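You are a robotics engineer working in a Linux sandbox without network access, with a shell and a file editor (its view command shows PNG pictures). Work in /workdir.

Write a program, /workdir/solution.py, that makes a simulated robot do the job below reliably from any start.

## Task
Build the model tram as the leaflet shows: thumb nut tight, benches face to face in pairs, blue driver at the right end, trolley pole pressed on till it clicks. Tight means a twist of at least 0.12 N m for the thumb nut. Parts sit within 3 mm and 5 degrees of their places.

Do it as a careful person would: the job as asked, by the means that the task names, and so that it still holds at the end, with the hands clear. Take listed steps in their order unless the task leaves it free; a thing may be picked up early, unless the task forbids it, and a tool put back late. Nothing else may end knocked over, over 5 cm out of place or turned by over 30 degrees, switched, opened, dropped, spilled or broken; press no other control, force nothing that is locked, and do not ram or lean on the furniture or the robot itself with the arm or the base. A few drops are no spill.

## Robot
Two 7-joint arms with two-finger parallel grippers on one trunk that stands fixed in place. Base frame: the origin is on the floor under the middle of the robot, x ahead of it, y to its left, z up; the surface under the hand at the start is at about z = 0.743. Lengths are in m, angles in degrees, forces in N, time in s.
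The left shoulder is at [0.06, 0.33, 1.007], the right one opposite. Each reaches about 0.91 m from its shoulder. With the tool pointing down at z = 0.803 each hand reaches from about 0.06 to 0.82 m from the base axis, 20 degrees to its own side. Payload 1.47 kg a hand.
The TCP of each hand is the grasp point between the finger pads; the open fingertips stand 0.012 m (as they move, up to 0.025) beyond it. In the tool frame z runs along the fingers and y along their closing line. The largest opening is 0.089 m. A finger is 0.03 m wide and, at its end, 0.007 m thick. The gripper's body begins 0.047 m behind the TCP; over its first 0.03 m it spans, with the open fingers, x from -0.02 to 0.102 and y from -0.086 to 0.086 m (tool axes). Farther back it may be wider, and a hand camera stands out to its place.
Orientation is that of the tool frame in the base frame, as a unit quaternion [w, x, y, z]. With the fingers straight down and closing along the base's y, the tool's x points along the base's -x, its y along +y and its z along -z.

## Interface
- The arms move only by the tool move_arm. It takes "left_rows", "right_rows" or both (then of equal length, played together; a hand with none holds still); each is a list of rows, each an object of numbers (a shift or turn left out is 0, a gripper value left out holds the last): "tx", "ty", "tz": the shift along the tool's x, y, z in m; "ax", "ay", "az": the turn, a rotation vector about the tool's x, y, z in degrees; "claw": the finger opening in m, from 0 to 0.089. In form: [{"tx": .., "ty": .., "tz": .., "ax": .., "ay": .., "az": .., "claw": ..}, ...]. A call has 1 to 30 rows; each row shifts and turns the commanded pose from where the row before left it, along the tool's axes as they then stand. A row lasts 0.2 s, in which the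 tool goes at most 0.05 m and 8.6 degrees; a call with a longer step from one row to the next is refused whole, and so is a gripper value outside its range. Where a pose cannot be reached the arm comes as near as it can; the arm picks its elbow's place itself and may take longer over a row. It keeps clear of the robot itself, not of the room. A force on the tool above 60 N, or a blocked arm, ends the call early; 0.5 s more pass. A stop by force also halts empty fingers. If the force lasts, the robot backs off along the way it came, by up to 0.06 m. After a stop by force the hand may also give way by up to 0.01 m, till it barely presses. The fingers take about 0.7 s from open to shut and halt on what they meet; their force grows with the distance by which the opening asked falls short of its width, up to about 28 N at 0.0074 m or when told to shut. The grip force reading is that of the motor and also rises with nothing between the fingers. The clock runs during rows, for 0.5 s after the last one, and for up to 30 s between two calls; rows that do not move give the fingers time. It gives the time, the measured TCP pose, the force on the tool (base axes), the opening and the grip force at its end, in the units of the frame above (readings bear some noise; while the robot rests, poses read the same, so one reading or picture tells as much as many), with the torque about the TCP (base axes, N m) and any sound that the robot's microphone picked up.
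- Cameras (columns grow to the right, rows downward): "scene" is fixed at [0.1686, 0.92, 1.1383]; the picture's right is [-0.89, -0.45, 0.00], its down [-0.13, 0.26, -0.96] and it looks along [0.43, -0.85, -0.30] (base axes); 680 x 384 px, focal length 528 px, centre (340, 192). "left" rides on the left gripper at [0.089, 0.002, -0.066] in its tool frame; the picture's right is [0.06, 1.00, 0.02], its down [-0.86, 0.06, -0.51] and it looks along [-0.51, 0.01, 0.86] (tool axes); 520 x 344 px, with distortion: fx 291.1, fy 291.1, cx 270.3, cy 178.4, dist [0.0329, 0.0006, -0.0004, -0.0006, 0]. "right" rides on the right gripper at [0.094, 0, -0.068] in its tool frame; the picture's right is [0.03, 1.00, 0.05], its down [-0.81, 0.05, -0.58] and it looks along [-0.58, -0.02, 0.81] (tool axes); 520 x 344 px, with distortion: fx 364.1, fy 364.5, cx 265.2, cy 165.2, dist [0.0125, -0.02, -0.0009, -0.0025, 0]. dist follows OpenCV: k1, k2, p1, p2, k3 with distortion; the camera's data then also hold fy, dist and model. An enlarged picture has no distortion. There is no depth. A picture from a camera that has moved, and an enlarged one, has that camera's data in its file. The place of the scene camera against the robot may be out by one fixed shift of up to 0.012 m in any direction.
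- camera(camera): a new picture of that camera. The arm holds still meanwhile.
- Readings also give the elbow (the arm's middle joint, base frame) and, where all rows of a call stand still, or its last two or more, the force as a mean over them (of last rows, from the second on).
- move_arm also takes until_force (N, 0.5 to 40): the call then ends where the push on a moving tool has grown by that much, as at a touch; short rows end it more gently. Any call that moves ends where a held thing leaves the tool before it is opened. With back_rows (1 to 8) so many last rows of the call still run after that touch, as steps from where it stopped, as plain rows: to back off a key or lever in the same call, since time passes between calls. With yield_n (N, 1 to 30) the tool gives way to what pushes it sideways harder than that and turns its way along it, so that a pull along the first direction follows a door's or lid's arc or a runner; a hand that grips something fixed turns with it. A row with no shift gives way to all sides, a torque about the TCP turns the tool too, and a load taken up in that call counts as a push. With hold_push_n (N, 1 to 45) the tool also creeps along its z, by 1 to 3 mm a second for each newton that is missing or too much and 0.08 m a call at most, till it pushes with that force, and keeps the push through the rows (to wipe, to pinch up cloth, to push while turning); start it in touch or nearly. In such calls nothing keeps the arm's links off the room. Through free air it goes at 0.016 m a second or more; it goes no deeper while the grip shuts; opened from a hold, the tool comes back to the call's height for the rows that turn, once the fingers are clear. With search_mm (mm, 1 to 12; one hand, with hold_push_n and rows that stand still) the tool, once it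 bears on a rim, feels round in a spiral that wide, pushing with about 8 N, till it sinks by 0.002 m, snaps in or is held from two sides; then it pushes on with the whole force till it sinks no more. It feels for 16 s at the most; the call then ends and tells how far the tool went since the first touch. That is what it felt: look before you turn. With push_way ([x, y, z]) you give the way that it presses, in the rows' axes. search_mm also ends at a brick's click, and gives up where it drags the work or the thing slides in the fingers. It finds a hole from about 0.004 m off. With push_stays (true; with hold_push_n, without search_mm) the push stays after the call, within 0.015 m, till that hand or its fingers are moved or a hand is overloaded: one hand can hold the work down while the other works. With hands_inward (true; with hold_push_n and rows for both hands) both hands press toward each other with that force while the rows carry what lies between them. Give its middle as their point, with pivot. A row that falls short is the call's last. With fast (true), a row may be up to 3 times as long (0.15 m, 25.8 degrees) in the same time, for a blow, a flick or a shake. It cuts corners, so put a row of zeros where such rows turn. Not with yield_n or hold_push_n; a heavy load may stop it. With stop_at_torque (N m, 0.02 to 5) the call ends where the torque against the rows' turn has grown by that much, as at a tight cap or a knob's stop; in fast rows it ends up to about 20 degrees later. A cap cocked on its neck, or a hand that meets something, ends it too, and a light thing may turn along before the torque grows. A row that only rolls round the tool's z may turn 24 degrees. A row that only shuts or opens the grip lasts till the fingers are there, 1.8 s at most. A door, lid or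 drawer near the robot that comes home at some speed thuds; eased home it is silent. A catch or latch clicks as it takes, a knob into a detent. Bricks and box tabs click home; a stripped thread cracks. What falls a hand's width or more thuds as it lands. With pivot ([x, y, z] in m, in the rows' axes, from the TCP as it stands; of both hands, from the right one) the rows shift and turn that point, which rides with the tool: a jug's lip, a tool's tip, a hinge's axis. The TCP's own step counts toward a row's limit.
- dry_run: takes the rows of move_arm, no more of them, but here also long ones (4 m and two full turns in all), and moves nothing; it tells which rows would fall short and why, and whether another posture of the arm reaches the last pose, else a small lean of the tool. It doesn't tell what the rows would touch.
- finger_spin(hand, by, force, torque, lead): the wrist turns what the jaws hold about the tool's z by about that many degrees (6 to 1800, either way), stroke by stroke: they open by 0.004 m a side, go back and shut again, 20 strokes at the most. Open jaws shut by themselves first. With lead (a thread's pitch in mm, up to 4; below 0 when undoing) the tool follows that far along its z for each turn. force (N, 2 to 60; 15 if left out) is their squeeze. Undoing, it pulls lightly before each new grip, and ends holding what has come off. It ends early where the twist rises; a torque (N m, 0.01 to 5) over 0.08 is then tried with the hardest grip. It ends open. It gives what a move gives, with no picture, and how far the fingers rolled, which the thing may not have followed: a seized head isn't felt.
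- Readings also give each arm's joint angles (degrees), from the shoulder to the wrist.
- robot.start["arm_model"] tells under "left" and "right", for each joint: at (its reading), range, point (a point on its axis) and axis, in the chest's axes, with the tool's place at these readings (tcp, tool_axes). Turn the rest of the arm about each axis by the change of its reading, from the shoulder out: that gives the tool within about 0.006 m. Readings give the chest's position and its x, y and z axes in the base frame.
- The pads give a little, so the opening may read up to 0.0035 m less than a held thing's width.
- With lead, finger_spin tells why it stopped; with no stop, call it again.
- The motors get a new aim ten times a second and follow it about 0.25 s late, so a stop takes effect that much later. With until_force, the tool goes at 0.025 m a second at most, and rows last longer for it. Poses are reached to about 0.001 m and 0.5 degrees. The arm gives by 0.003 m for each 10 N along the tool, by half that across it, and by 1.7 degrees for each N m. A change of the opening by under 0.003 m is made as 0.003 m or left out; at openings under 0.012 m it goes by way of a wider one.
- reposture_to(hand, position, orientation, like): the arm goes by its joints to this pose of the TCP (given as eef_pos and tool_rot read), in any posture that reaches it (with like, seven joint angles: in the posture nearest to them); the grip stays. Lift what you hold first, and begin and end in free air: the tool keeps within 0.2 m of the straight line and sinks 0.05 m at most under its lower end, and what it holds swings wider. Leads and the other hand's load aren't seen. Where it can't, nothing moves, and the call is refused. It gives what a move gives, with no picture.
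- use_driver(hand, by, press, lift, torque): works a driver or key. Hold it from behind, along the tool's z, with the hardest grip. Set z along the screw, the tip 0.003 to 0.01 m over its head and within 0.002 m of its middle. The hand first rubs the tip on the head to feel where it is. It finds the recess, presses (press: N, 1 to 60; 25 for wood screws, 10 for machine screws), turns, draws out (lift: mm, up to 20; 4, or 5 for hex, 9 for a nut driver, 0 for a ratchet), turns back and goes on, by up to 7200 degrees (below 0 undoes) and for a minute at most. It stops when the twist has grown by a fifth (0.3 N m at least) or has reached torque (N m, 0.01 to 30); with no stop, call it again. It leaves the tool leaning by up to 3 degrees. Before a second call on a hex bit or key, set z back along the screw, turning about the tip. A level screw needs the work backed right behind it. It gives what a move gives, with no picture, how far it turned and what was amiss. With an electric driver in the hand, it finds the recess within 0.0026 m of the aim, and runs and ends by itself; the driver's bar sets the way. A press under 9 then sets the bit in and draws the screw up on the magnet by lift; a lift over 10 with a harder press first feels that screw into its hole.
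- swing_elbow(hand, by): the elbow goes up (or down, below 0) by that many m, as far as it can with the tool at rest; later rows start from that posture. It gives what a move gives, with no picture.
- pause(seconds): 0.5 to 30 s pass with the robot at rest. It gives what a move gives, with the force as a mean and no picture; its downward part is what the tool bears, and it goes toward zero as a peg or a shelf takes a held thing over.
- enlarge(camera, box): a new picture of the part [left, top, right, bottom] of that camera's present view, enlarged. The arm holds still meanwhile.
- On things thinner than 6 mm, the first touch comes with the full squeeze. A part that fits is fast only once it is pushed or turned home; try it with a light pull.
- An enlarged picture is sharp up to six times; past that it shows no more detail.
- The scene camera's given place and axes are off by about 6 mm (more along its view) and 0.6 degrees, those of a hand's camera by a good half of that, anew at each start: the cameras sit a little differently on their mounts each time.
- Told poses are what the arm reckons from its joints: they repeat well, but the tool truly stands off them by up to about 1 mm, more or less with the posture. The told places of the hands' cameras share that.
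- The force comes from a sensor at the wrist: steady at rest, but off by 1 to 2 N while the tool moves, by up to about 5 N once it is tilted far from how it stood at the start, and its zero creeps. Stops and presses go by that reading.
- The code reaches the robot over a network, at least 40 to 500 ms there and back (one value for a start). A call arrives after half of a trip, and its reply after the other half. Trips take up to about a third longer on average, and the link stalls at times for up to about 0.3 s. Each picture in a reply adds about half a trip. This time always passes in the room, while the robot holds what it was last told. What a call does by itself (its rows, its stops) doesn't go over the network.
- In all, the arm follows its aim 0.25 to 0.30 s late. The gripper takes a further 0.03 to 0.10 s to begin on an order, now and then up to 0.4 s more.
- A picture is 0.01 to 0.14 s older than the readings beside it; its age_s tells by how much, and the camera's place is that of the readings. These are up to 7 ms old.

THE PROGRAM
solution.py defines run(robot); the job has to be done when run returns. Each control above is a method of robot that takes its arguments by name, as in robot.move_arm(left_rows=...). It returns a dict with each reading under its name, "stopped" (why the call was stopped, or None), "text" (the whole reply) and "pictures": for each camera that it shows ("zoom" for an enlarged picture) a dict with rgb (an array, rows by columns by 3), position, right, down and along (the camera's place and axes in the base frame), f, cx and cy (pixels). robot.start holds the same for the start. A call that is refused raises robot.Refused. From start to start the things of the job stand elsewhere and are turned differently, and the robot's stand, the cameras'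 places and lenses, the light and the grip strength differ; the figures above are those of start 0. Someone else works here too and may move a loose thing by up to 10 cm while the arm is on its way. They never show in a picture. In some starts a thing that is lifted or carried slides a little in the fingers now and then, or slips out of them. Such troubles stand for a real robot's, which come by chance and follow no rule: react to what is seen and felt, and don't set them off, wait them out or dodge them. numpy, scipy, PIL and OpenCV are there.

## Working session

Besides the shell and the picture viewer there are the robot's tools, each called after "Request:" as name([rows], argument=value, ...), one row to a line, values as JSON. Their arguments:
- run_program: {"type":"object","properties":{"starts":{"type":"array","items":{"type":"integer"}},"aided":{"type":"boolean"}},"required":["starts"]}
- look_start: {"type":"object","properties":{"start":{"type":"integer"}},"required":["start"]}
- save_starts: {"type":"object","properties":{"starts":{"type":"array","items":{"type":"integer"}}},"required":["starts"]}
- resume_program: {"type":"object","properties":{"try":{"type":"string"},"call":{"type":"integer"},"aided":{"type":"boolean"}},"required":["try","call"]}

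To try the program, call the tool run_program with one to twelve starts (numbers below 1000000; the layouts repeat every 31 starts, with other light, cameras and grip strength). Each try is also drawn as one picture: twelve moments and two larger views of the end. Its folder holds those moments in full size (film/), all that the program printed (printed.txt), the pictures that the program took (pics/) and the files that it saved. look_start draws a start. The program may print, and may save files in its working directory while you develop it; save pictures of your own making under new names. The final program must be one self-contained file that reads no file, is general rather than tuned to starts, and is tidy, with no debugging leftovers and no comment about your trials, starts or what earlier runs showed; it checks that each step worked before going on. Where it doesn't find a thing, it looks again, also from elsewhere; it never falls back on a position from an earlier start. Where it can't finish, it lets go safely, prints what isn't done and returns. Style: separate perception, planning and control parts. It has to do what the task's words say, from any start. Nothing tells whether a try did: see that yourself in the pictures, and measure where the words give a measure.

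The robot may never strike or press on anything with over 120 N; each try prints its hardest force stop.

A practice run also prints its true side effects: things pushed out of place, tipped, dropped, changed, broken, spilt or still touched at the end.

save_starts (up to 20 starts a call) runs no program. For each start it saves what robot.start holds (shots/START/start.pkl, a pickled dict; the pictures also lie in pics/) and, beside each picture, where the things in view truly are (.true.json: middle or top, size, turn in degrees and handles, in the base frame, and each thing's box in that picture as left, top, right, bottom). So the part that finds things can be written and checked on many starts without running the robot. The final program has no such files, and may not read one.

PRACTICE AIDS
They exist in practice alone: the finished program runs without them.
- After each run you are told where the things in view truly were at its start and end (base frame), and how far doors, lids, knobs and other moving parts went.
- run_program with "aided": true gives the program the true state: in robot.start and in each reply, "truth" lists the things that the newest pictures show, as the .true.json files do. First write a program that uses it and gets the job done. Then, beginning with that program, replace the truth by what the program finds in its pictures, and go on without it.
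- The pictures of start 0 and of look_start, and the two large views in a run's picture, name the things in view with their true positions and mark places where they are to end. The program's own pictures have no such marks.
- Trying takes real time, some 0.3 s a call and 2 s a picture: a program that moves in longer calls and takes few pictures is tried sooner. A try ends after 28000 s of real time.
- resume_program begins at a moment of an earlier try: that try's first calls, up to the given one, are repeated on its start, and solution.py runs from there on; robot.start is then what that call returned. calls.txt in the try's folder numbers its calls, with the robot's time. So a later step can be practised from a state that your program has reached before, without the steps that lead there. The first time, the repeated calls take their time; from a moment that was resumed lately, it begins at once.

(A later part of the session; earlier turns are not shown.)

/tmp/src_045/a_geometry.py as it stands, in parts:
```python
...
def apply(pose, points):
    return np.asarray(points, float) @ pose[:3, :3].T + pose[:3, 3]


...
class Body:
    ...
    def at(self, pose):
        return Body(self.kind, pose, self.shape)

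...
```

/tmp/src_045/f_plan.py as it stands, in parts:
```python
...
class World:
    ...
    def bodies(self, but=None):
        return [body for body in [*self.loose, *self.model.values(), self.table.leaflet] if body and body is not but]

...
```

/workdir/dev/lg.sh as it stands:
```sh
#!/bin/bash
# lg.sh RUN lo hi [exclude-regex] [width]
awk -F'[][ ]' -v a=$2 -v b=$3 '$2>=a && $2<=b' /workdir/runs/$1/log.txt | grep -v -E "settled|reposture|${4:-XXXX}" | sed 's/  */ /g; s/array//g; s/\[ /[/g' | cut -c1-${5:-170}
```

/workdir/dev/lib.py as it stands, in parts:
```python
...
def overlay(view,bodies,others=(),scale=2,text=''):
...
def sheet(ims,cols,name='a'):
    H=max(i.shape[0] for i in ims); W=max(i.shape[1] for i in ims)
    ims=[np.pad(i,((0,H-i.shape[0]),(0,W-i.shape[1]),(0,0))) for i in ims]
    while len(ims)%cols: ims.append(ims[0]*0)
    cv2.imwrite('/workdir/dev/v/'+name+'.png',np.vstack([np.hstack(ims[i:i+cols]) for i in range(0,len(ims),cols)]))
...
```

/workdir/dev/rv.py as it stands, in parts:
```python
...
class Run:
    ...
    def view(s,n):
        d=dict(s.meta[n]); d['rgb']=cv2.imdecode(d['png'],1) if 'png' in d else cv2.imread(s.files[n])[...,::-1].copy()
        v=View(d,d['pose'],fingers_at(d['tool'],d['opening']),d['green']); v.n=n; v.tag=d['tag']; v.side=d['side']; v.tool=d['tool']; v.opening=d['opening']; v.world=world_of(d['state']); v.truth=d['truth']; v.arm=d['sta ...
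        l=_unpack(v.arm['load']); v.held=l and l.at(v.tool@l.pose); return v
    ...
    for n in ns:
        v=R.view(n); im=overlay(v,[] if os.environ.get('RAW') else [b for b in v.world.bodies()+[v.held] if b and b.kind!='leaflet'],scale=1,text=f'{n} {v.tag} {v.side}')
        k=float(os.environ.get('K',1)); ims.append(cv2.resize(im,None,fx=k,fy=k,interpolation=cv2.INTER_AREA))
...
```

```bash
cd /workdir/dev; ./lg.sh 045_start29 90 260 "fit" | grep -E "TABLE|stray|roof|PLAN" | head; ./lg.sh 045_start29 1385 1470 | tail; python3 - <<'E'
from rv import *
R=Run('045_start29'); ns=[]
for n,d in R.meta.items():
    if d['tag']=='scan' and (n<300 or n>1385):
        p=apply(inv(d['pose']),np.array([921,293,752.])); u=p[:2]/p[2]*d['f']+(d['cx'],d['cy'])
        if 0<u[0]<520 and 0<u[1]<344: ns.append(n)
print(ns); os.system('python3 rv.py 045_start29 '+' '.join(map(str,ns[:6])))
E
```

```text
[95 152s] TABLE -4.5 [457.06 70.93] [0. -735.49] [763.21 569.9 ] [1028.59 -88.7 880.51]
[189 318s] PLAN None right bench [689. -116. 750.] cost 3.0 w24 lean 0 up [-0. -0. 1.] [640. -400. 736.] [-0. -0. 1.] to 0
[208 360s] PLAN None left plinth [736. 2. 768.] cost 2.1 w20 lean 15 up [-0. -0. 1.] [660. -80. 736.] [0. 0. 1.] to 15
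[228 399s] PLAN left wheelset right wheelset [564. -213. 747.] cost 0.0 w52 lean 0 up [0. 0. 1.] seat
[1385 2564s] slipped in: F [-1.4 0.6 0.1] at [1.56 0.22 -0.46]
[1386 2565s] felt True 4.16 above goal; xy [-0.22 1.07] F [-0.1 0.5 0.2]
[1386 2565s] HEIGHT left cab -0.85 F [-0.1 0.5 0.2] T [-0.07 -0.03 0. ] off [1.3 -0.1 -0.85]
[1389 2568s] fit _is_seated floor q=0.69 n=328 [-1.05 3.28 0.05 -0. -0. -0.11]
[1389 2568s] fit <genexpr> cab q=0.77 n=802 [0.22 -0.98 -1.11 -0. -0. 0.26]
[1389 2568s] fit <genexpr> cab q=0.82 n=806 [0.25 -1.17 -1.05 -1.07 -0.21 0.27]
[1466 2706s] END real 2525 cpu 223 elbow -0.4581
[113, 115, 120, 121, 130, 158, 162, 186, 1397, 1402, 1410, 1427, 1431, 1455]
```

View /workdir/dev/v/a.png

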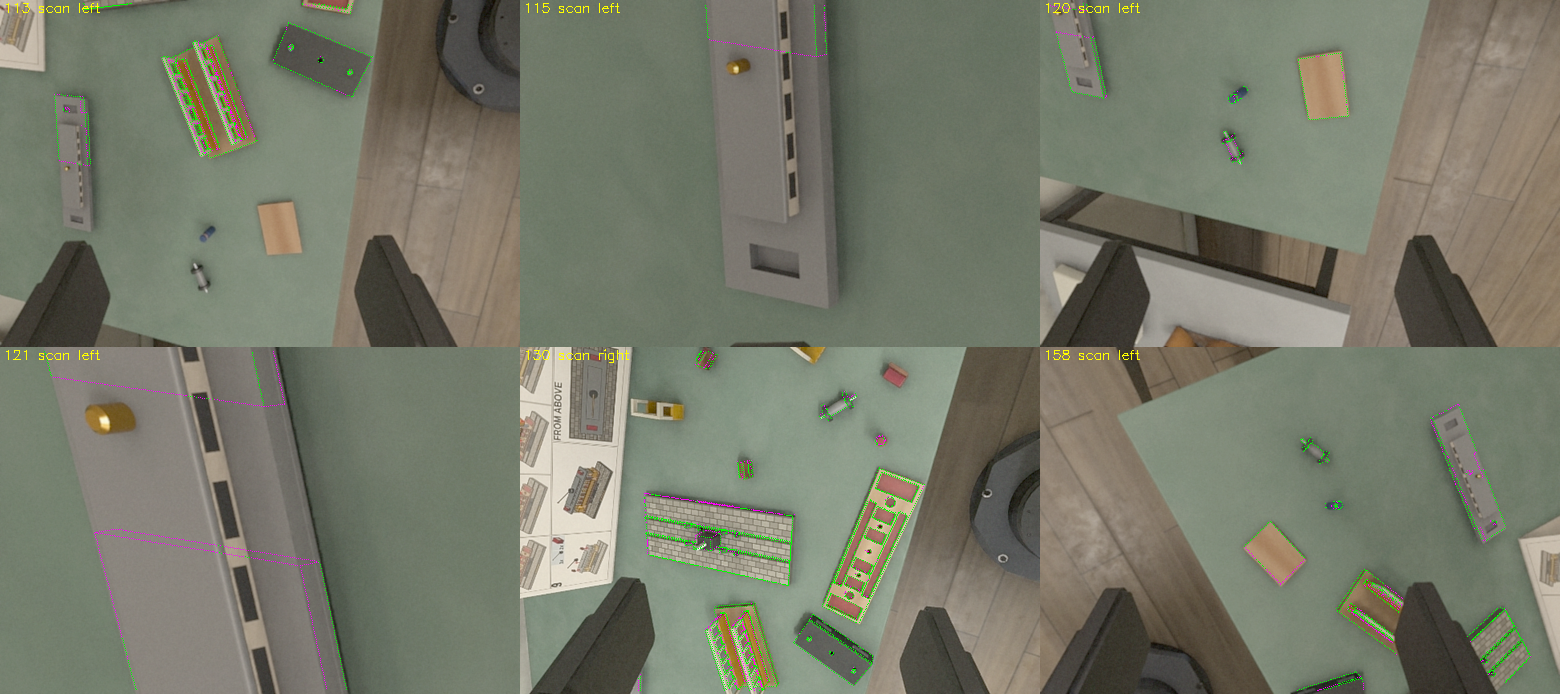

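```bash
cd /workdir/dev; ./lg.sh 045_start28 400 530 "fit|felt|slipped in|HEIGHT" 150; cat > at.py <<'E'
# at.py RUN lo hi x y z [max]: views that show a point, cropped around it
from rv import *
R=Run(sys.argv[1]); lo,hi,*P=map(float,sys.argv[2:7]); ims=[]
for n,d in R.meta.items():
    p=apply(inv(d['pose']),np.array(P)); u=p[:2]/p[2]*d['f']+(d['cx'],d['cy'])
    if lo<=n<=hi and 0<u[0]<520 and 0<u[1]<344 and len(ims)<int((sys.argv+[12])[7]):
        v=R.view(n); im=overlay(v,[] if os.environ.get('RAW') else [b for b in v.world.bodies() if b.kind!='leaflet'],scale=1); k=260/(float(os.environ.get('W',120))*d['f']/p[2])
        im=cv2.warpAffine(im,np.array([[k,0,130-k*u[0]],[0,k,110-k*u[1]]]),(260,220)); cv2.putText(im,f'{n} {v.tag}',(3,12),0,.45,(0,255,255)); ims.append(im)
sheet(ims,6)
E
RAW=1 python3 at.py 045_start28 410 961 563 429 758 18
```

```text
[400 741s] PLAN bench 1 left bench [566. 638. 756.] cost 1.5 w24 lean 0 up [-0. -0. 1.] seat
[416 787s] grasp 23.9/24 [-0.49 0. 0.48 0. -0.09 0. ] [0. 0.5 0. ]
[420 796s] DROPPED bench [631. 348. 840.] 10 18
[420 796s] SETBACK the bench slipped out of the fingers 1
[438 826s] PIN bench [631. 348. 754.] 25 None 0.48
[444 839s] PLAN bench 1 left bench [641. -31. 756.] cost 7.1 w24 lean 0 up [0. 0. 1.] [600. -40. 742.] [0. 0. 1.] to 0
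[452 868s] grasp 23.9/24 [-0.16 0. 0.53 0. -0.31 0. ] [-0.3 0.6 0. ]
[455 873s] < move_arm stopped in row 14 (left hand): the held thing left the tool; the commanded pose is now the measured one
[455 873s] SETBACK the bench slipped out of the fingers 1
[470 898s] note stray [543. -56. 767.] 50 [0. 0. 1.]
[481 918s] PIN bench [545. -54. 751.] 25 (([545., -53., 750.]), ([-1. , 0. , -0.02])) 0.8
[481 918s] note bench [545. -53. 750.] -49 [-1. 0. -0.02]
[493 944s] PIN bench [610. -37. 754.] 25 None 0.58
[499 956s] PLAN bench 1 left bench [674. 2. 756.] cost 0.1 w24 lean 0 up [0. 0. 1.] seat
[510 987s] grasp 23.9/24 [0.45 0. 0.09 0. -0.09 0. ] [-0.2 0. -0.6]
[526 1014s] PLAN bench 2 right bench [593. -167. 756.] cost 7.5 w24 lean 0 up [-0. 0. 1.] [600. -120. 742.] [0. 0. 1.] to 0
```

View /workdir/dev/v/a.png

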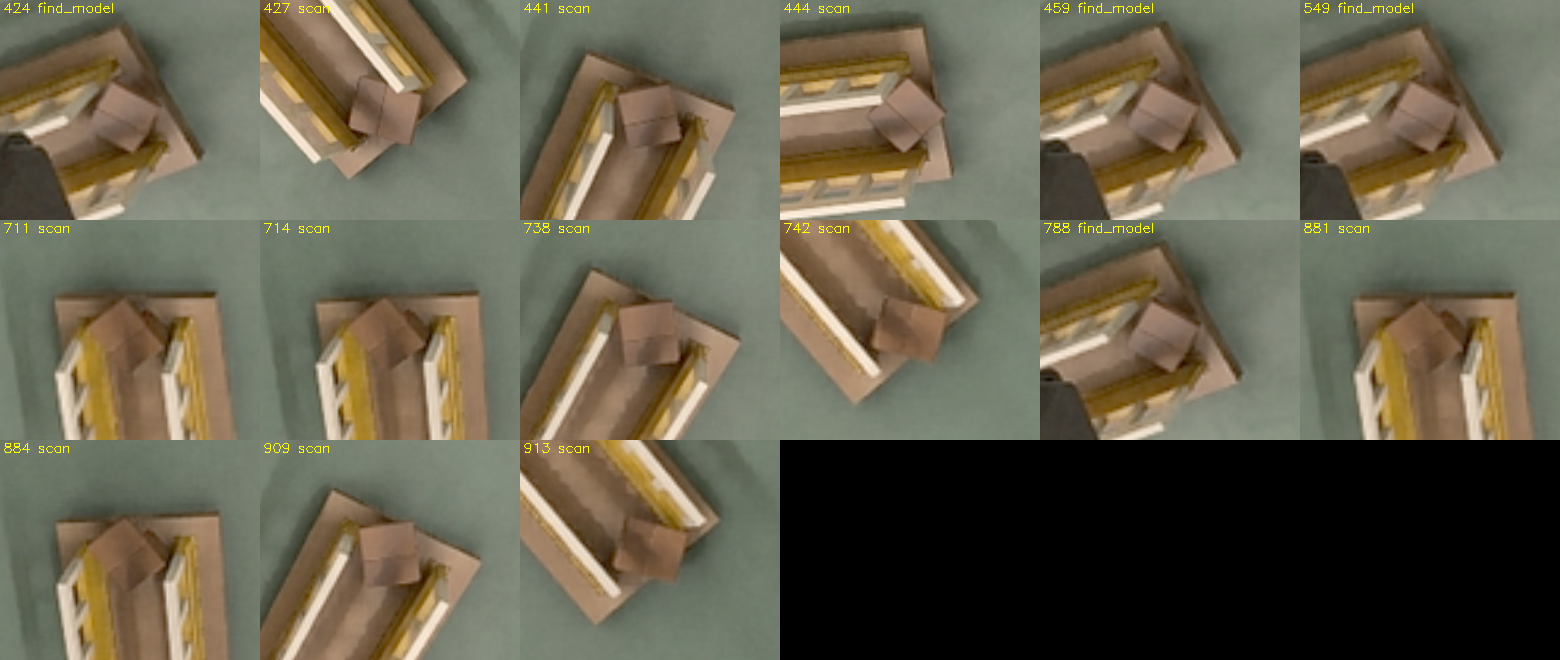

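```bash
cd /workdir/dev; ./lg.sh 045_start21 960 1110 "felt|slipped in|HEIGHT|<genexpr>" 150 | head -24; echo; ./lg.sh 045_start23 1330 1560 "felt|slipped in|HEIGHT|<genexpr>" 150 | grep -E "pole|SETB|DROP|grasp" | head -24; W=110 python3 at.py 045_start21 990 1075 797 -395 750 6; cp v/a.png v/b.png
```

```text
[964 1523s] PIN pole [761. -357. 752.] 12 (([762., -357., 751.]), ([0.18, 0.98, 0.01])) 0.85
[964 1523s] PLAN trolley pole right pole [762. -357. 751.] cost 23.3 w2.3 lean 8 up [0.2 1. 0. ] [735. -328. 755.] [0.2 1. 0. ] to 9
[969 1536s] fit _fit_or_forget pole q=0.81 n=428 [0.13 0.16 0.07 -0. 0. 0.07]
[973 1542s] grasp 4.1/2.3 [0.19 0. 0.9 0. -0.21 -0. ] [-0.4 0.2 1. ]
[976 1546s] < move_arm stopped in row 6 (right hand): the held thing left the tool; the commanded pose is now the measured one
[976 1546s] SETBACK the pole slipped out of the fingers 1
[995 1575s] note stray [830. -453. 764.] 77 [0. 0. 1.]
[1006 1590s] PIN pole [836. -418. 752.] 38 (([830., -442., 768.]), ([0., -0., 1.])) 0.82
[1006 1590s] note pole [830. -442. 768.] 76 [0. -0. 1.]
[1006 1590s] PLAN trolley pole right pole [830. -442. 768.] cost 12.1 w69.0 lean 25 up [0. -0. 1.] ROUGH
[1011 1600s] fit _fit_or_forget pole q=0.79 n=576 [0.22 -0.09 0.12 0. -0. -0.91]
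[1015 1607s] < move_arm stopped in row 1 (right hand): the held thing left the tool; the commanded pose is now the measured one
[1015 1607s] grasp 4.1/69.0 [0.17 0. -0.35 0. 0.16 -0. ] [-0.2 0.1 0.6]
[1019 1619s] note pole [761. -359. 768.] 120 [-0. 0. 1.]
[1027 1626s] note pole [754. -376. 751.] 64 [0.22 -0.97 0.11]
[1039 1642s] PIN pole [754. -376. 751.] 12 (([753., -374., 750.]), ([-0.45, -0.07, -0.89])) 0.84
[1039 1642s] PLAN trolley pole right pole [753. -374. 750.] cost 11.8 w29.0 lean 0 up [-0.5 -0.1 -0.9] ROUGH
[1044 1653s] fit _fit_or_forget pole q=0.88 n=439 [0.16 -0.15 0.05 -0. -0. 0.06]
[1050 1662s] SETBACK the fingers did not close on the pole 1
[1070 1691s] note pole [758. -380. 751.] 64 [0.2 -0.97 0.15]
[1082 1707s] PIN pole [758. -380. 751.] 12 (([757., -378., 750.]), ([-0.45, -0.08, -0.89])) 0.84
[1082 1707s] PLAN trolley pole right pole [757. -378. 750.] cost 11.9 w30.0 lean 0 up [-0.4 -0.1 -0.9] ROUGH
[1087 1718s] fit _fit_or_forget pole q=0.85 n=449 [0.27 -0.29 0.01 -0. -0. -0.02]
[1093 1727s] SETBACK the fingers did not close on the pole 1

[1345 2187s] PIN pole [695. -229. 765.] 38 (([695., -246., 757.]), ([-0.2 , 0.88, -0.44])) 0.67
[1345 2187s] note pole [695. -246. 757.] 136 [-0.2 0.88 -0.44]
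[1345 2187s] PLAN trolley pole right pole [695. -246. 757.] cost 9.0 w4.0 lean 0 up [-0.2 0.9 -0.4] ROUGH
[1350 2198s] fit _fit_or_forget pole q=0.49 n=327 [0.42 1.32 0.01 0. 0. 0.09]
[1350 2198s] SETBACK the pole is not where it was 1
[1360 2209s] note pole [694. -245. 755.] 132 [0.17 0.98 0.06]
[1373 2229s] PIN pole [694. -245. 755.] 12 (([695., -245., 754.]), ([-0.46, 0.07, -0.89])) 0.72
[1373 2229s] PLAN trolley pole right pole [695. -245. 754.] cost 14.0 w28.0 lean 0 up [-0.5 0.1 -0.9] ROUGH
[1378 2239s] fit _fit_or_forget pole q=0.85 n=386 [1.23 0.49 -0.03 -0. 0. 0.03]
[1384 2248s] SETBACK the fingers did not close on the pole 1
[1392 2258s] PLAN trolley pole right pole [696. -244. 754.] cost 14.0 w28.0 lean 0 up [-0.5 0.1 -0.9] ROUGH
[1396 2264s] fit _fit_or_forget pole q=0.63 n=396 [-0.7 1.18 -0.03 -0. 0. 1.35]
[1402 2274s] SETBACK the fingers did not close on the pole 1
[1410 2284s] PLAN trolley pole right pole [696. -243. 754.] cost 13.3 w68.0 lean 0 up [-0.5 0.1 -0.9] ROUGH
[1415 2293s] fit _fit_or_forget pole q=0.86 n=483 [-0.16 -2.42 -0.17 0. -0. 1.35]
[1419 2300s] grasp 5.6/68.0 [-0.82 0. 4.74 0. -0.14 0. ] [0.6 -1.3 -0.5]
[1424 2314s] note pole [561. -360. 754.] -108 [-0.46 0.07 -0.89]
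[1441 2335s] PIN pole [561. -360. 765.] 38 None 0.02
[1445 2341s] note pole [700. -234. 755.] -152 [0.09 -0.99 0.05]
[1457 2362s] PIN pole [700. -234. 755.] 12 (([702., -233., 754.]), ([-0.46, -0.07, -0.89])) 0.66
[1457 2362s] PLAN trolley pole right pole [702. -233. 754.] cost 11.7 w2.0 lean 0 up [-0.5 -0.1 -0.9] ROUGH
[1461 2371s] fit _fit_or_forget pole q=0.80 n=335 [0.52 0.41 -0.06 0. -0. -0.12]
[1465 2378s] SETBACK the fingers met something on their way to the pole 1
[1473 2388s] PLAN trolley pole right pole [703. -233. 754.] cost 11.7 w2.0 lean 0 up [-0.5 -0.1 -0.9] ROUGH
```

```bash
cd /workdir/dev; python3 sl.py 045_start23 | head -9 | cut -c1-600; grep -n "force" ../runs/045_start23/log.txt | cut -c1-250; grep -E "PLAN driver|driver does not|far side does" ../runs/045_start23/log.txt | cut -c1-140
```

```text
045_start23  |141 L:plint-mv0 |157 L:wheel DROP lost pin |191 R:wheel |220 L:wheel-mv45 DROP lost pin |265 L:wheel-mv0 |282 L:wheel |305 L:truck |329 L:floor |350 R:nut
  [357] SETBACK the nut lies a little differently 1
 |357 R:nut 12 6 p14 6 |466 L:bench |494 R:bench |522 L:bench |551 R:bench-mv0 |571 R:bench |598 R:drive 4 4 3 4 3 4
  [658] SETBACK the driver does not go in 1
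 pin |683 R:drive 3 4 3 3 4 3
  [743] SETBACK the driver does not go in 1
 pin |782 R:drive |809 R:passe |849 L:side |874 L:side 3 4 3 4 3 3
  [928] SETBACK the far side does not go in 1
 pin |956 L:side |979 L:cab DROP lost pin |1019 L:cab-hand |1069 R:cab |1094 L:roof-mv0 |1116 L:roof SLIP lost pin |1157 L:roof |1179 L:box |1205 L:box-mv0
665:[1419 2300s]    < move_arm stops so far: 1, the hardest at 60 N | stopped in row 1 (right hand): the force on the tool passed its limit at 60 N (the readings are from after the stop); the commanded pose is now the measured one
[598 969s] PLAN driver right driver [ 506. -413.  766.] cost 0.1 w12 lean 0 up [ 0. -0.  1.] seat
[658 1061s] SETBACK the driver does not go in 1
[683 1101s] PLAN driver right driver [718. -85. 766.] cost 0.2 w12 lean 0 up [0. 0. 1.] seat
[743 1196s] SETBACK the driver does not go in 1
[782 1260s] PLAN driver right driver [722. -78. 766.] cost 0.6 w12 lean 0 up [ 0. -0.  1.] seat
[928 1505s] SETBACK the far side does not go in 1
```

```bash
cd /workdir/dev; ./lg.sh 045_start23 585 640 "check_load" 130 | head -32;  ./lg.sh 045_start23 880 928 "check_load|felt" 130 | head -22; python3 rv.py 045_start23 597 616 622 892 898 972
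```

```text
[587 951s] fit line_up floor q=0.81 n=742 [0.96 -1.34 -0.57 -0. 0. 0.2 ]
[591 955s] fit line_up floor q=0.83 n=483 [0.27 -0.06 -0.32 -0. -0. -0.05]
[593 960s] felt True 3.14 above goal; xy [1.08 -0.13] F [1.2 0.1 1.2]
[594 965s] slipped in: F [0.1 1.6 3.8] at [-0.09 -0.69 0.55]
[595 966s] felt True 5.55 above goal; xy [0.03 -0.08] F [1.8 1.7 2. ]
[595 966s] HEIGHT bench 4 0.54 F [1.8 1.7 2. ] T [0.07 0.12 0. ] off [0.04 0.18 0.54]
[598 969s] fit _is_seated floor q=0.90 n=272 [-0.13 -0.26 -0.07 0. -0. 0.11]
[598 969s] fit <genexpr> bench q=0.81 n=360 [0.22 -0.37 0.62 -0. 0. -0.31]
[598 969s] fit <genexpr> bench q=0.83 n=362 [0.23 -0.26 0.86 -0.41 0.21 -0.3 ]
[598 969s] PLAN driver right driver [506. -413. 766.] cost 0.1 w12 lean 0 up [0. -0. 1.] seat
[603 975s] fit _fit_or_forget driver q=0.85 n=306 [-0.86 0.74 -0.29 -0. 0. 0. ]
[607 982s] grasp 11.8/12 [-0.18 0. 0.65 0. -0. 0. ] [1.3 0. 1.4]
[614 992s] fit line_up floor q=0.87 n=434 [0.12 0.11 -0.4 -0. 0. -0.04]
[618 996s] fit line_up floor q=0.91 n=332 [0.01 0.18 -0.23 -0. 0. 0.02]
[620 1000s] felt True 5.59 above goal; xy [-0.16 -0.74] F [0.4 -0.4 1.1]
[621 1004s] slipped in: F [-3. -4.4 6.1] at [-0.48 1.61 3.99]
[622 1005s] felt True 9.00 above goal; xy [-1.26 0.22] F [-0.1 -1.8 1.9]
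[622 1005s] HEIGHT driver 4.10 F [-0.1 -1.8 1.9] T [-0.09 0.15 0.01] off [-0.39 1.38 4.1 ]
[625 1006s] fit line_up floor q=0.89 n=307 [0.07 -0.18 -0.31 -0. -0. -0.15]
[627 1010s] felt True 6.30 above goal; xy [0.4 0.05] F [0.4 -0.2 1.2]
[628 1015s] slipped in: F [-0.5 -2.6 4. ] at [-0.55 1.4 3.6 ]
[629 1016s] felt True 8.59 above goal; xy [-1.4 -0.07] F [-0.3 -2.6 2.7]
[629 1016s] HEIGHT driver 3.63 F [-0.3 -2.6 2.7] T [-0.15 0.13 0.02] off [-0.45 1.44 3.63]
[632 1017s] fit line_up floor q=0.91 n=331 [-0.7 0.29 0. -0. 0. 0.2 ]
[634 1021s] felt True 5.56 above goal; xy [0.69 -0.03] F [0.3 -0.8 1. ]
[635 1026s] slipped in: F [-2.4 -4.1 5.9] at [-0.33 2.49 3.58]
[636 1027s] felt True 8.42 above goal; xy [-2.3 0.21] F [0.1 -2.4 2.2]
[636 1027s] HEIGHT driver 3.48 F [0.1 -2.4 2.2] T [-0.06 0.09 0.02] off [-0.39 2.18 3.48]
[639 1028s] fit line_up floor q=0.90 n=317 [-0.61 0.14 -0.04 -0. 0. 0.34]
[882 1416s] grasp 4.1/4 [0.29 0. -0.32 0. 0. 0. ] [0.2 -0.5 0.9]
[886 1423s] fit line_up floor q=0.85 n=506 [-0.04 0.1 0.34 -0. -0. 0.13]
[889 1429s] fit line_up floor q=0.83 n=439 [-0.24 -0.22 -0.03 -0. -0. -0.02]
[892 1438s] slipped in: F [-1.1 -0.3 0.7] at [-0.34 0.15 6.71]
[893 1439s] HEIGHT far side 3.41 F [-1. -0.7 1.2] T [-0.03 -0.01 -0.04] off [-0.46 0.15 3.41]
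[895 1440s] fit line_up floor q=0.77 n=446 [0.37 0.08 0.02 -0. -0. 0.08]
[899 1451s] slipped in: F [-1.1 -0.1 0.6] at [-0.42 -0.52 6.42]
[900 1452s] HEIGHT far side 3.82 F [-0.2 -0.3 1.3] T [0.01 -0.04 -0.01] off [-0.24 -0.33 3.82]
[902 1453s] fit line_up floor q=0.77 n=451 [-0.07 -0.04 0.06 -0. -0. 0.1 ]
[906 1464s] slipped in: F [-0.7 0.1 0.8] at [-0.24 -0.75 5.96]
[907 1466s] HEIGHT far side 3.16 F [-0.2 -0.1 1.1] T [0. -0.05 -0.01] off [0.52 -0.19 3.16]
[909 1467s] fit line_up floor q=0.72 n=492 [0.03 0.17 -0.01 -0. -0. 0.14]
[912 1476s] slipped in: F [-1.7 -1.3 2. ] at [-0.47 -0.94 5.73]
[913 1477s] HEIGHT far side 3.92 F [-0.8 -1.5 1. ] T [0.01 -0.01 -0.04] off [-0.12 -0.21 3.92]
[915 1478s] fit line_up floor q=0.76 n=465 [0.14 -0.29 -0. -0. -0. 0.17]
[919 1489s] slipped in: F [-1.3 -0.3 0.6] at [0.33 -0.23 6.47]
[920 1491s] HEIGHT far side 3.47 F [-1. -0.3 1.7] T [-0.02 -0.01 -0.06] off [0.59 -0.09 3.47]
[922 1492s] fit line_up floor q=0.76 n=454 [-0.1 0.08 -0.04 -0. -0. 0.29]
[926 1502s] slipped in: F [-0.7 -1.6 1.7] at [-0.53 -1.06 6.78]
[927 1504s] HEIGHT far side 3.08 F [-0.2 -1.2 1.5] T [-0.03 -0.05 -0.01] off [-0.25 -0.24 3.08]
[928 1505s] SETBACK the far side does not go in 1Traceback (most recent call last):
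  File "/workdir/dev/rv.py", line 24, in <module>
    v=R.view(n); im=overlay(v,[] if os.environ.get('RAW') else [b for b in v.world.bodies()+[v.held] if b and b.kind!='leaflet'],scale=1,text=f'{n} {v.tag} {v.side}')
  File "/workdir/dev/rv.py", line 15, in view
    d=dict(s.meta[n]); d['rgb']=cv2.imdecode(d['png'],1) if 'png' in d else cv2.imread(s.files[n])[...,::-1].copy()
           ~~~~~~^^^
KeyError: 597
```

```bash
cd /workdir && wc -l src/*.py && cat src/j_job.py && cat src/h_eyes.py
```

```text
   260 src/a_geometry.py
   333 src/b_kit.py
   253 src/c_fit.py
   364 src/d_detect.py
    96 src/d_fallen.py
   173 src/e_reach.py
   478 src/f_plan.py
   247 src/g_control.py
   276 src/h_eyes.py
   222 src/i_hands.py
   143 src/j_job.py
  2845 total


# ======================================================================================
# The job
# ======================================================================================

class Job:
    """Takes the leaflet's steps in their order, trying each again after a setback."""
    ROUGH_TABLE_LEVEL = 743.0

    def __init__(self, robot):
        self.robot, self.world = robot, World(Table(self.ROUGH_TABLE_LEVEL))
        self.rig = Rig(robot, self.world)
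        self.eyes = Eyes(self.rig, self.world)
        self.hands = Hands(self.rig, self.eyes, self.world)
        self.failed = []

    def build(self):
        self.persist(self.look_around)
        self.persist(self.set_up_plinth)
        for seat in SEATS:
            self.persist(functools.partial(self.advance, seat))
        self.persist(functools.partial(self.hands.press_on, SEATS[-1]), 5)

    def persist(self, step, tries=30):
        """Repeats a step till it tells that it is done, clearing up after each setback."""
        self.failed, pending = [], []
        for _ in range(tries):
            try:
                if pending:
                    self.recover(pending)
                    pending = []
                if step():
                    return
            except (Setback, self.robot.Refused) as setback:
                print('Setback:', setback)
                pending.append(setback)
        raise GiveUp('a step keeps failing')

    def recover(self, setbacks):
        """Frees the hands, and looks at what may have changed."""
        lost = [(setback.kind, setback.point) for setback in setbacks if isinstance(setback, Lost)]
        for arm in self.rig.arms.values():
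            if arm.load:
                body = self.hands.put_away(self.rig.use(arm.side), len(setbacks) > 2)
                lost.append((body.kind, body.middle))
        if len(setbacks) > 2 or isinstance(setbacks[0], Changed):
            return
        if self.world.model:
            self.eyes.find_model()
        for kind, point in lost or [(plan.body.kind, plan.body.middle) for plan, _ in self.failed[-1:]]:
            self.eyes.search(kind, point)

    def look_around(self):
        self.eyes.get_bearings()
        self.eyes.survey()
        return True

    def find(self, kind):
        """The loose parts of a kind."""
        if not self.world.of_kind(kind):
            self.eyes.search(kind)
        for rack in self.world.of_kind('rack') if self.world.is_short_of('side') else ():
            self.eyes.examine(rack)
        if not self.world.of_kind(kind):
            raise GiveUp(f'no {kind} can be found')
        for body in self.world.of_kind(kind):
            self.eyes.examine(body)
        return self.world.of_kind(kind)

    def set_up_plinth(self):
        """One move toward having the plinth where both arms can build on it."""
        world, plinth = self.world, self.find('plinth')[0]
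        places, costs = work_places(world, plinth)
        place = places[[costs.argmin()]]
        world.reserved = [Body('stray', place[0], Shape([block(300, 150, (0, 5), 'wood')]))]
        if costs.argmin() == 0:
            world.loose.remove(plinth)
            world.model['plinth'] = plinth
            return True
        blocker = next((body for body in world.loose if body is not plinth and in_the_way(body, place)[0]), None)
        self.carry_out(moves_aside(world, blocker) if blocker else Planner(world, plinth).moves(place, np.zeros(1)))
        return False

    def advance(self, seat):
        """One move toward having a part in its seat."""
        if seat.name in self.world.model:
            self.eyes.check_seated(self.rig.nearest(self.world.place_of(seat)[:3, 3]), seat)
        else:
            self.find(seat.kind)
            self.carry_out(next_moves(self.world, seat), seat)
        return seat.name in self.world.model

    def failures(self, plan):
        return sum(old.side == plan.side and norm(gap(tool, plan.tool)) < 12 for old, tool in self.failed)

    def carry_out(self, plans, seat=None):
        """Follows the first of some plans whose grip has not failed twice, once its part has been looked at."""
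        plan = next((plan for plan in plans if self.failures(plan) < 2), None)
        if not plan:
            raise GiveUp(f'there is no way to get at the {seat.name if seat else "plinth"}')
        if plan.body.examined:
            self.move(plan, seat)
        else:
            self.eyes.examine(plan.body)

    def move(self, plan, seat):
        self.failed.append((plan, plan.tool))
        arm = self.hands.take(plan)
        if plan.onward:
            arm, plan = self.hands.hand_over(arm, plan), plan.onward
        if plan.is_rough:
            self.eyes.search(plan.body.kind, self.hands.put_away(arm).middle)
        elif plan.goal is None:
            self.hands.build_in(arm, seat, plan)
        else:
            self.hands.set_down(arm, plan)
        self.failed.pop()

    def finish(self):
        """Sets down what is still held, takes both hands clear and tells how the job stands."""
        for arm in sorted(self.rig.arms.values(), key=lambda arm: not arm.load):
            for attempt in range(4):
                with contextlib.suppress(Setback, self.robot.Refused):
                    if arm.load:
                        self.hands.put_away(arm, attempt > 1)
                    self.rig.park(arm)
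        for arm in self.rig.arms.values():
            with contextlib.suppress(Setback, self.robot.Refused):
                self.rig.reach(arm, arm.home)
        missing = [seat.name for seat in SEATS if seat.name not in self.world.model]
        if missing or not self.rig.clicked:
            missing.append('pressing the trolley pole on')
        print('Not done: ' + ', '.join(missing) if missing else 'The tram is built.')


def run(robot):
    job = Job(robot)
    try:
        job.build()
    except GiveUp as reason:
        print('Giving up:', reason)
    job.finish()


# ======================================================================================
# Control: looking at things
# ======================================================================================

class Eyes:
    """Carries the hand cameras to where they are needed and keeps the world up to date."""
    STATIONS = ((60, 90, 15), (290, -90, 22), (500, -90, 5))
    MORE_STATIONS = ((560, -60, 0), (400, 60, 25), (170, -60, 25), (0, 45, 15))
    CALIBRATION_VIEWS = ((115, 25), (70, -12), (20, 30), (-20, -12), (-70, 30), (-115, -5))

    def __init__(self, rig, world):
        self.rig, self.world, self.table = rig, world, world.table
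        self.doubted, self.refuted = set(), []

    def _tour(self, sides, stations):
        """Takes each arm to high places over its half of the table, and yields it at each."""
        for side, (y, yaw, tilt) in itertools.product(sides, stations):
            arm, outward = self.rig.use(side), SIDES[side]
            arm.open_wide()
            with contextlib.suppress(Setback):
                self.rig.reach_any(arm, (viewpoint(arm.mount, np.array([620, outward * (y - inward), self.table.level]),
                                                   490, attitude(outward * yaw, tilt, 17), 0) for inward in (0, 60, 120)))
                yield arm

    def _circle(self, target, distance, angles):
        """Takes the nearer arm around a target, and yields it at each pair of roll and tilt."""
        for around, tilt in angles:
            arm = self.rig.nearest(target)
            arm.open_wide()
            self._look_at(arm, target, distance, heading(target - shoulder(arm.side)) + around, tilt)
            yield arm

    def _look_at(self, arm, target, distance, yaw, tilt):
        self.rig.reach_any(arm, viewpoints(self.world.terrain(), arm, target, distance, yaw, tilt))

    def get_bearings(self):
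        """Finds the table's outline and height, and calibrates both cameras on the tram's floor."""
        self.table.shots, views, sightings = [], {side: [] for side in SIDES}, []
        for arm in self._tour(SIDES, self.STATIONS):
            arm.correction = np.eye(4)
            evidence = Evidence(arm.picture(), [])
            views[arm.side].append(evidence.view)
            self.table.add(evidence)
            sightings += [Sighting([evidence], body, AT_ANY_LEVEL) for blob in evidence.blobs()
                          for _, body in guesses(evidence, blob, ['floor'], [self.table.level])[:1]]
        floor = max(sightings, key=lambda sighting: sighting.score + 0.3 * min(0.7, sighting.shown), default=None)
        if not floor or floor.score < 0.62:
            raise Setback("the tram's floor was not seen")
        self.table.outline()
        levels = [self._calibrate(self.rig.use(side), floor.body) for side in reversed(SIDES)]
        for side, arm in self.rig.arms.items():
            for view in views[side]:
                view.pose = view.pose @ arm.correction
        self.table.level = np.mean(levels)
        self.table.outline()

    def _calibrate(self, arm, floor):
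        """Corrects an arm's camera from views all around the floor, and returns the height that it lies at."""
        fits = []
        for roll, tilt in self.CALIBRATION_VIEWS:
            yaw = heading(floor.middle - shoulder(arm.side)) + SIDES[arm.side] * roll
            self._look_at(arm, floor.middle, 230 + 4 * max(0, 10 - tilt), yaw, tilt)
            view = arm.picture(floor.hull)
            rough = Fit(floor, [view], freedom=AT_ANY_LEVEL, reach=14)
            fits.append(Fit(rough.body, [view], freedom=ANY_POSE, reach=2))
            floor = rough.body if fits[-1].quality > 0.6 else floor
        fits = [fit for fit in fits if fit.quality > 0.6]
        if len(fits) < 5:
            raise Setback(f'the {arm.side} camera could not be calibrated')
        arm.correction, pose = calibrate(fits)
        return pose[2, 3]

    def survey(self):
        """Looks over the table, from more places while anything is missing."""
        for arm in self._grand_tour():
            self.scan(arm)
            if not any(map(self.world.is_short_of, COUNTS)):
                return

    def _grand_tour(self):
        return itertools.chain(self._tour(SIDES, self.STATIONS), self._tour(SIDES, self.MORE_STATIONS))

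    def search(self, kind, point=None):
        """Looks around a point, or else everywhere, for a missing part that may lie any way and on anything."""
        world, leads, followed = self.world, [], []
        self.doubted.add(kind)
        if point is not None:
            point = np.r_[point[:2], world.terrain().height(point) + 12]
            leads.append((0.3, point))
        for arm in self._grand_tour() if point is None else self._circle(point, 350, ((60, 15), (-60, 15), (0, 15))):
            evidence = self.scan(arm)
            leads += clues(evidence, kind, self.table) if world.is_short_of(kind) else []
            new = (spot for strength, spot in sorted(leads, key=lambda lead: -lead[0]) if strength > 0.2
                   and all(norm(spot - old) > 15 + SHAPES[kind].radius / 4 for old in followed))
            for spot in itertools.islice(new, 2):
                if world.is_short_of(kind):
                    followed.append(spot)
                    self._follow_up(kind, spot)
            if not world.is_short_of(kind) or point is None and world.of_kind(kind):
                return

    def _follow_up(self, kind, spot):
        body = self._pin_down(kind, spot, 15 + SHAPES[kind].radius / 2, self.world.known())
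        if body:
            body.examined = kind not in MARKS
            self.world.note(body)

    def _pin_down(self, kind, spot, spread, known):
        """Looks at a spot from three sides, and returns the part that lies there in whatever way, or None."""
        radius = SHAPES[kind].radius
        evidences = [Evidence(arm.picture(spot + (radius + spread + 8) * np.vstack([np.eye(3), -np.eye(3)])), known)
                     for arm in self._circle(spot, 200 + radius, ((100, -15), (0, 0), (-100, -15)))]
        body = find_in_any_pose(evidences, kind, spot, spread)
        return body and body.at(at_rest(body, self.table.level))

    def scan(self, arm):
        """Takes in all that a camera sees from where it is, and returns the evidence of its wide view."""
        world, level = self.world, self.table.level
        wide = Evidence(arm.picture(), world.known())
        world.loose = [body for body in world.loose if not wide.denies(body)]
        kinds = [kind for kind in COUNTS if world.left_to_build(kind)]
        wide.explain(world.known())
        for blob in wide.blobs():
            spot = wide.view.on_level(blob.mean(0), level)
            if not wide.is_worth_a_look(blob, spot) or self.table.edge_gap(spot) < 0:
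                continue
            corners = wide.view.on_level([blob.min(0) - 10, blob.max(0) + 10], level)
            close = Evidence(arm.picture(corners), world.known())
            for body in recognise(close, kinds, level):
                if (world.is_short_of(body.kind) or not self.doubted) and not any(map(body.is_same, self.refuted)):
                    world.note(body)
            wide.explain(world.known())
            if wide.covered[blob[:, 1], blob[:, 0]].mean() < 0.2 and any(close.sharpness(b) > 0.4 for b in close.main_blobs()):
                world.note(stray(wide.view, blob, level))
        return wide

    def doubt(self, body):
        self.doubted.add(body.kind)
        body.examined = False

    def examine(self, body):
        """Looks closer where needed: at how a part that may have fallen lies, at a mark, or into the rack."""
        if body.examined:
            return
        if body.kind in (*self.doubted, 'pole'):
            found = self._pin_down(body.kind, body.middle, 12, self.world.known(body))
            if not found:
                self.refuted.append(body)
                self._give_up_on(body)
            body.pose = found.pose
        if body.kind in MARKS:
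            self._read_mark(body)
        if body.kind == 'rack':
            self._check_slots(body)
        body.examined = True

    def _give_up_on(self, body):
        self.world.forget(body)
        raise Lost(f'the {body.kind} is not where it was', body.kind, body.middle)

    def _fit_or_forget(self, body, views, freedom, reach):
        fit = Fit(body, views, self.world.known(body), freedom, reach)
        paints, _ = Evidence(views[-1], self.world.known(body)).rate(fit.body)
        if fit.quality + paints < 1.15 or fit.quality < (0.45 if body.kind in self.doubted else 0.55):
            self._give_up_on(body)
        return fit.pose

    def _read_mark(self, body):
        arm = self.rig.nearest(body.middle)
        arm.open_wide()
        outward = heading(body.middle - shoulder(arm.side))
        for face in sorted(ENDS, key=lambda face: abs(abs(wrap(heading(face * body.pose[:3, 1]) - outward)) - 110)):
            self._look_at(arm, apply(body.pose, face * body.shape.high * Y), 240, heading(face * body.pose[:3, 1]), 0)
            view, others = arm.picture(body.surroundings(6)), self.world.known(body)
            body.pose = self._fit_or_forget(body, [view], RESTING, 5)
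            front, back = sorted((body.pose, body.pose @ ABOUT_FACE[body.kind]), key=lambda p: apply(inv(p), view.eye)[1])
            strength = mark_strength(view, body.at(front), others)
            if strength is not None:
                body.pose = Fit(body.at(front if strength > 0.3 else back), [view], others, RESTING, 2).pose
                return
        raise Setback(f'the front of the {body.kind} cannot be seen')

    def _check_slots(self, rack):
        arm = self.rig.nearest(rack.middle)
        arm.open_wide()
        outward = heading(rack.middle - shoulder(arm.side))
        self._look_at(arm, rack.middle, 260, outward + wrap(2 * (heading(rack.pose[:, 1]) - outward)) / 2, 0)
        self.world.forget(rack)
        evidence = Evidence(arm.picture(rack.surroundings(55)), self.world.known())
        best = max((Sighting([evidence], Body('rack', rack.pose, shape), reach=7)
                    for shape in VARIANTS['rack'] + VARIANTS['full rack']), key=lambda sighting: sighting.score)
        for body in best.body.members() if best.is_sound else ():
            body.examined = body.kind == 'rack'
            self.world.note(body)

    def locate(self, arm, body):
        """Finds the exact pose of a loose body in front of the hand."""
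        looks_round = body.kind in FIGURES and abs(body.pose[2, 2]) > 0.9
        freedom = RESTING * (1, 1, 1, 1, 1, 0.001 if looks_round else 1)
        body.pose = self._fit_or_forget(body, [arm.picture(body.surroundings(10))], freedom, 7)

    def find_model(self):
        """Looks for the model from high above, in case that it was moved."""
        model, others = self.world.assembly('plinth', True)
        for arm in self._circle(model.middle, 420, ((0, 15), (50, 15), (-50, 15))):
            sighting = find_again(Evidence(arm.picture(), others), model)
            if sighting.is_sound:
                self.world.move_model(self.world.model['plinth'], sighting.body.pose)
                return
        raise Setback('the model cannot be found')

    def check_load(self, arm, views, freedom=IN_FINGERS):
        """Finds how the held part sits in the fingers; it may have slid."""
        held, others, axes = arm.carried, self.world.known(), arm.pose[:3, :3]
        steady = Fit(held, views, others, freedom, 2, axes)
        slid = Fit(held, views, others, SLIDING, 10, axes)
        best = slid if slid.quality > steady.quality + 0.08 else steady
        if best.quality < 0.35 or not arm.holds():
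            raise Setback(f'the {held.kind} does not sit right in the fingers')
        arm.load.pose = inv(arm.pose) @ best.pose

    def line_up(self, arm, seat, first):
        """Finds, in the same pictures, the held part and what it goes on."""
        if first:
            plinth = self.world.model['plinth']
            self.world.move_model(plinth, shift(z=self.table.level - plinth.pose[2, 3]) @ plinth.pose)
        (base, others), held = self.world.assembly(seat.base), arm.carried
        views = [arm.picture()]
        if held.shape.radius < 50:
            views.append(arm.picture(np.vstack([held.hull, held.at(self.world.place_of(seat)).surroundings(8)])))
        self.check_load(arm, views)
        if seat.kind == 'pole':
            arm.load.pose = inv(arm.pose) @ swivelled(views[-1], arm.carried)
        fit = Fit(base, views, [*others, arm.carried], *((NUDGED, 6) if first else (UNMOVED, 1.5)))
        if fit.quality > 0.55:
            self.world.move_model(self.world.model[seat.base], fit.pose)
        elif first:
            raise Lost('the model is not where it was', 'plinth', base.middle)

    def check_heading(self, arm, seat):
        """Makes sure that the pole points along the roof; once it has clicked, it no longer turns."""
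        pole = self.world.model[seat.name]
        view = arm.picture(pole.surroundings(15))
        fit = Fit(pole.at(shift(z=LOOSE_HEIGHTS['pole']) @ pole.pose), [view], self.world.known(pole), SEATED, 2)
        found = pole.at(swivelled(view, fit.body))
        if fit.quality > 0.5 and abs(gap(found.pose, pole.pose)[5]) > 2.2:
            del self.world.model[seat.name]
            found.examined = True
            self.world.note(found)
            raise Changed(f'the {seat.name} points aside')

    def check_seated(self, arm, seat):
        """Makes sure that a part which was let go sits in its place, in doubt from two more sides."""
        part = self.world.model[seat.name]
        if self._is_seated(part, seat, [arm.picture(part.surroundings(20))]):
            return
        self.find_model()
        views = [arm.picture(part.surroundings(20)) for arm in self._circle(part.middle, 230, ((60, 10), (-60, 10)))]
        if not self._is_seated(part, seat, views):
            del self.world.model[seat.name]
            raise Lost(f'the {seat.name} does not sit in its place', seat.kind, part.middle)

    def _is_seated(self, part, seat, views):
        world = self.world
        base, others = world.assembly(seat.base, but=part)
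        below = Fit(base, views, others, NUDGED, 4)
        if below.quality > 0.5 and below.count > 80:
            world.move_model(world.model[seat.base], below.pose)
        snug, free = (Fit(part, views, world.known(part), freedom, reach) for freedom, reach in ((SEATED, 2), (LET_GO, 5)))
        fit = free if free.quality > snug.quality + 0.15 else snug
        if fit.quality < 0.5 or not sits_at(fit.body, part.pose):
            return False
        part.pose = shift(*fit.pose[:2, 3], part.pose[2, 3]) @ turn(Z * (heading(fit.pose[:, 1]) - 90))
        return True
```

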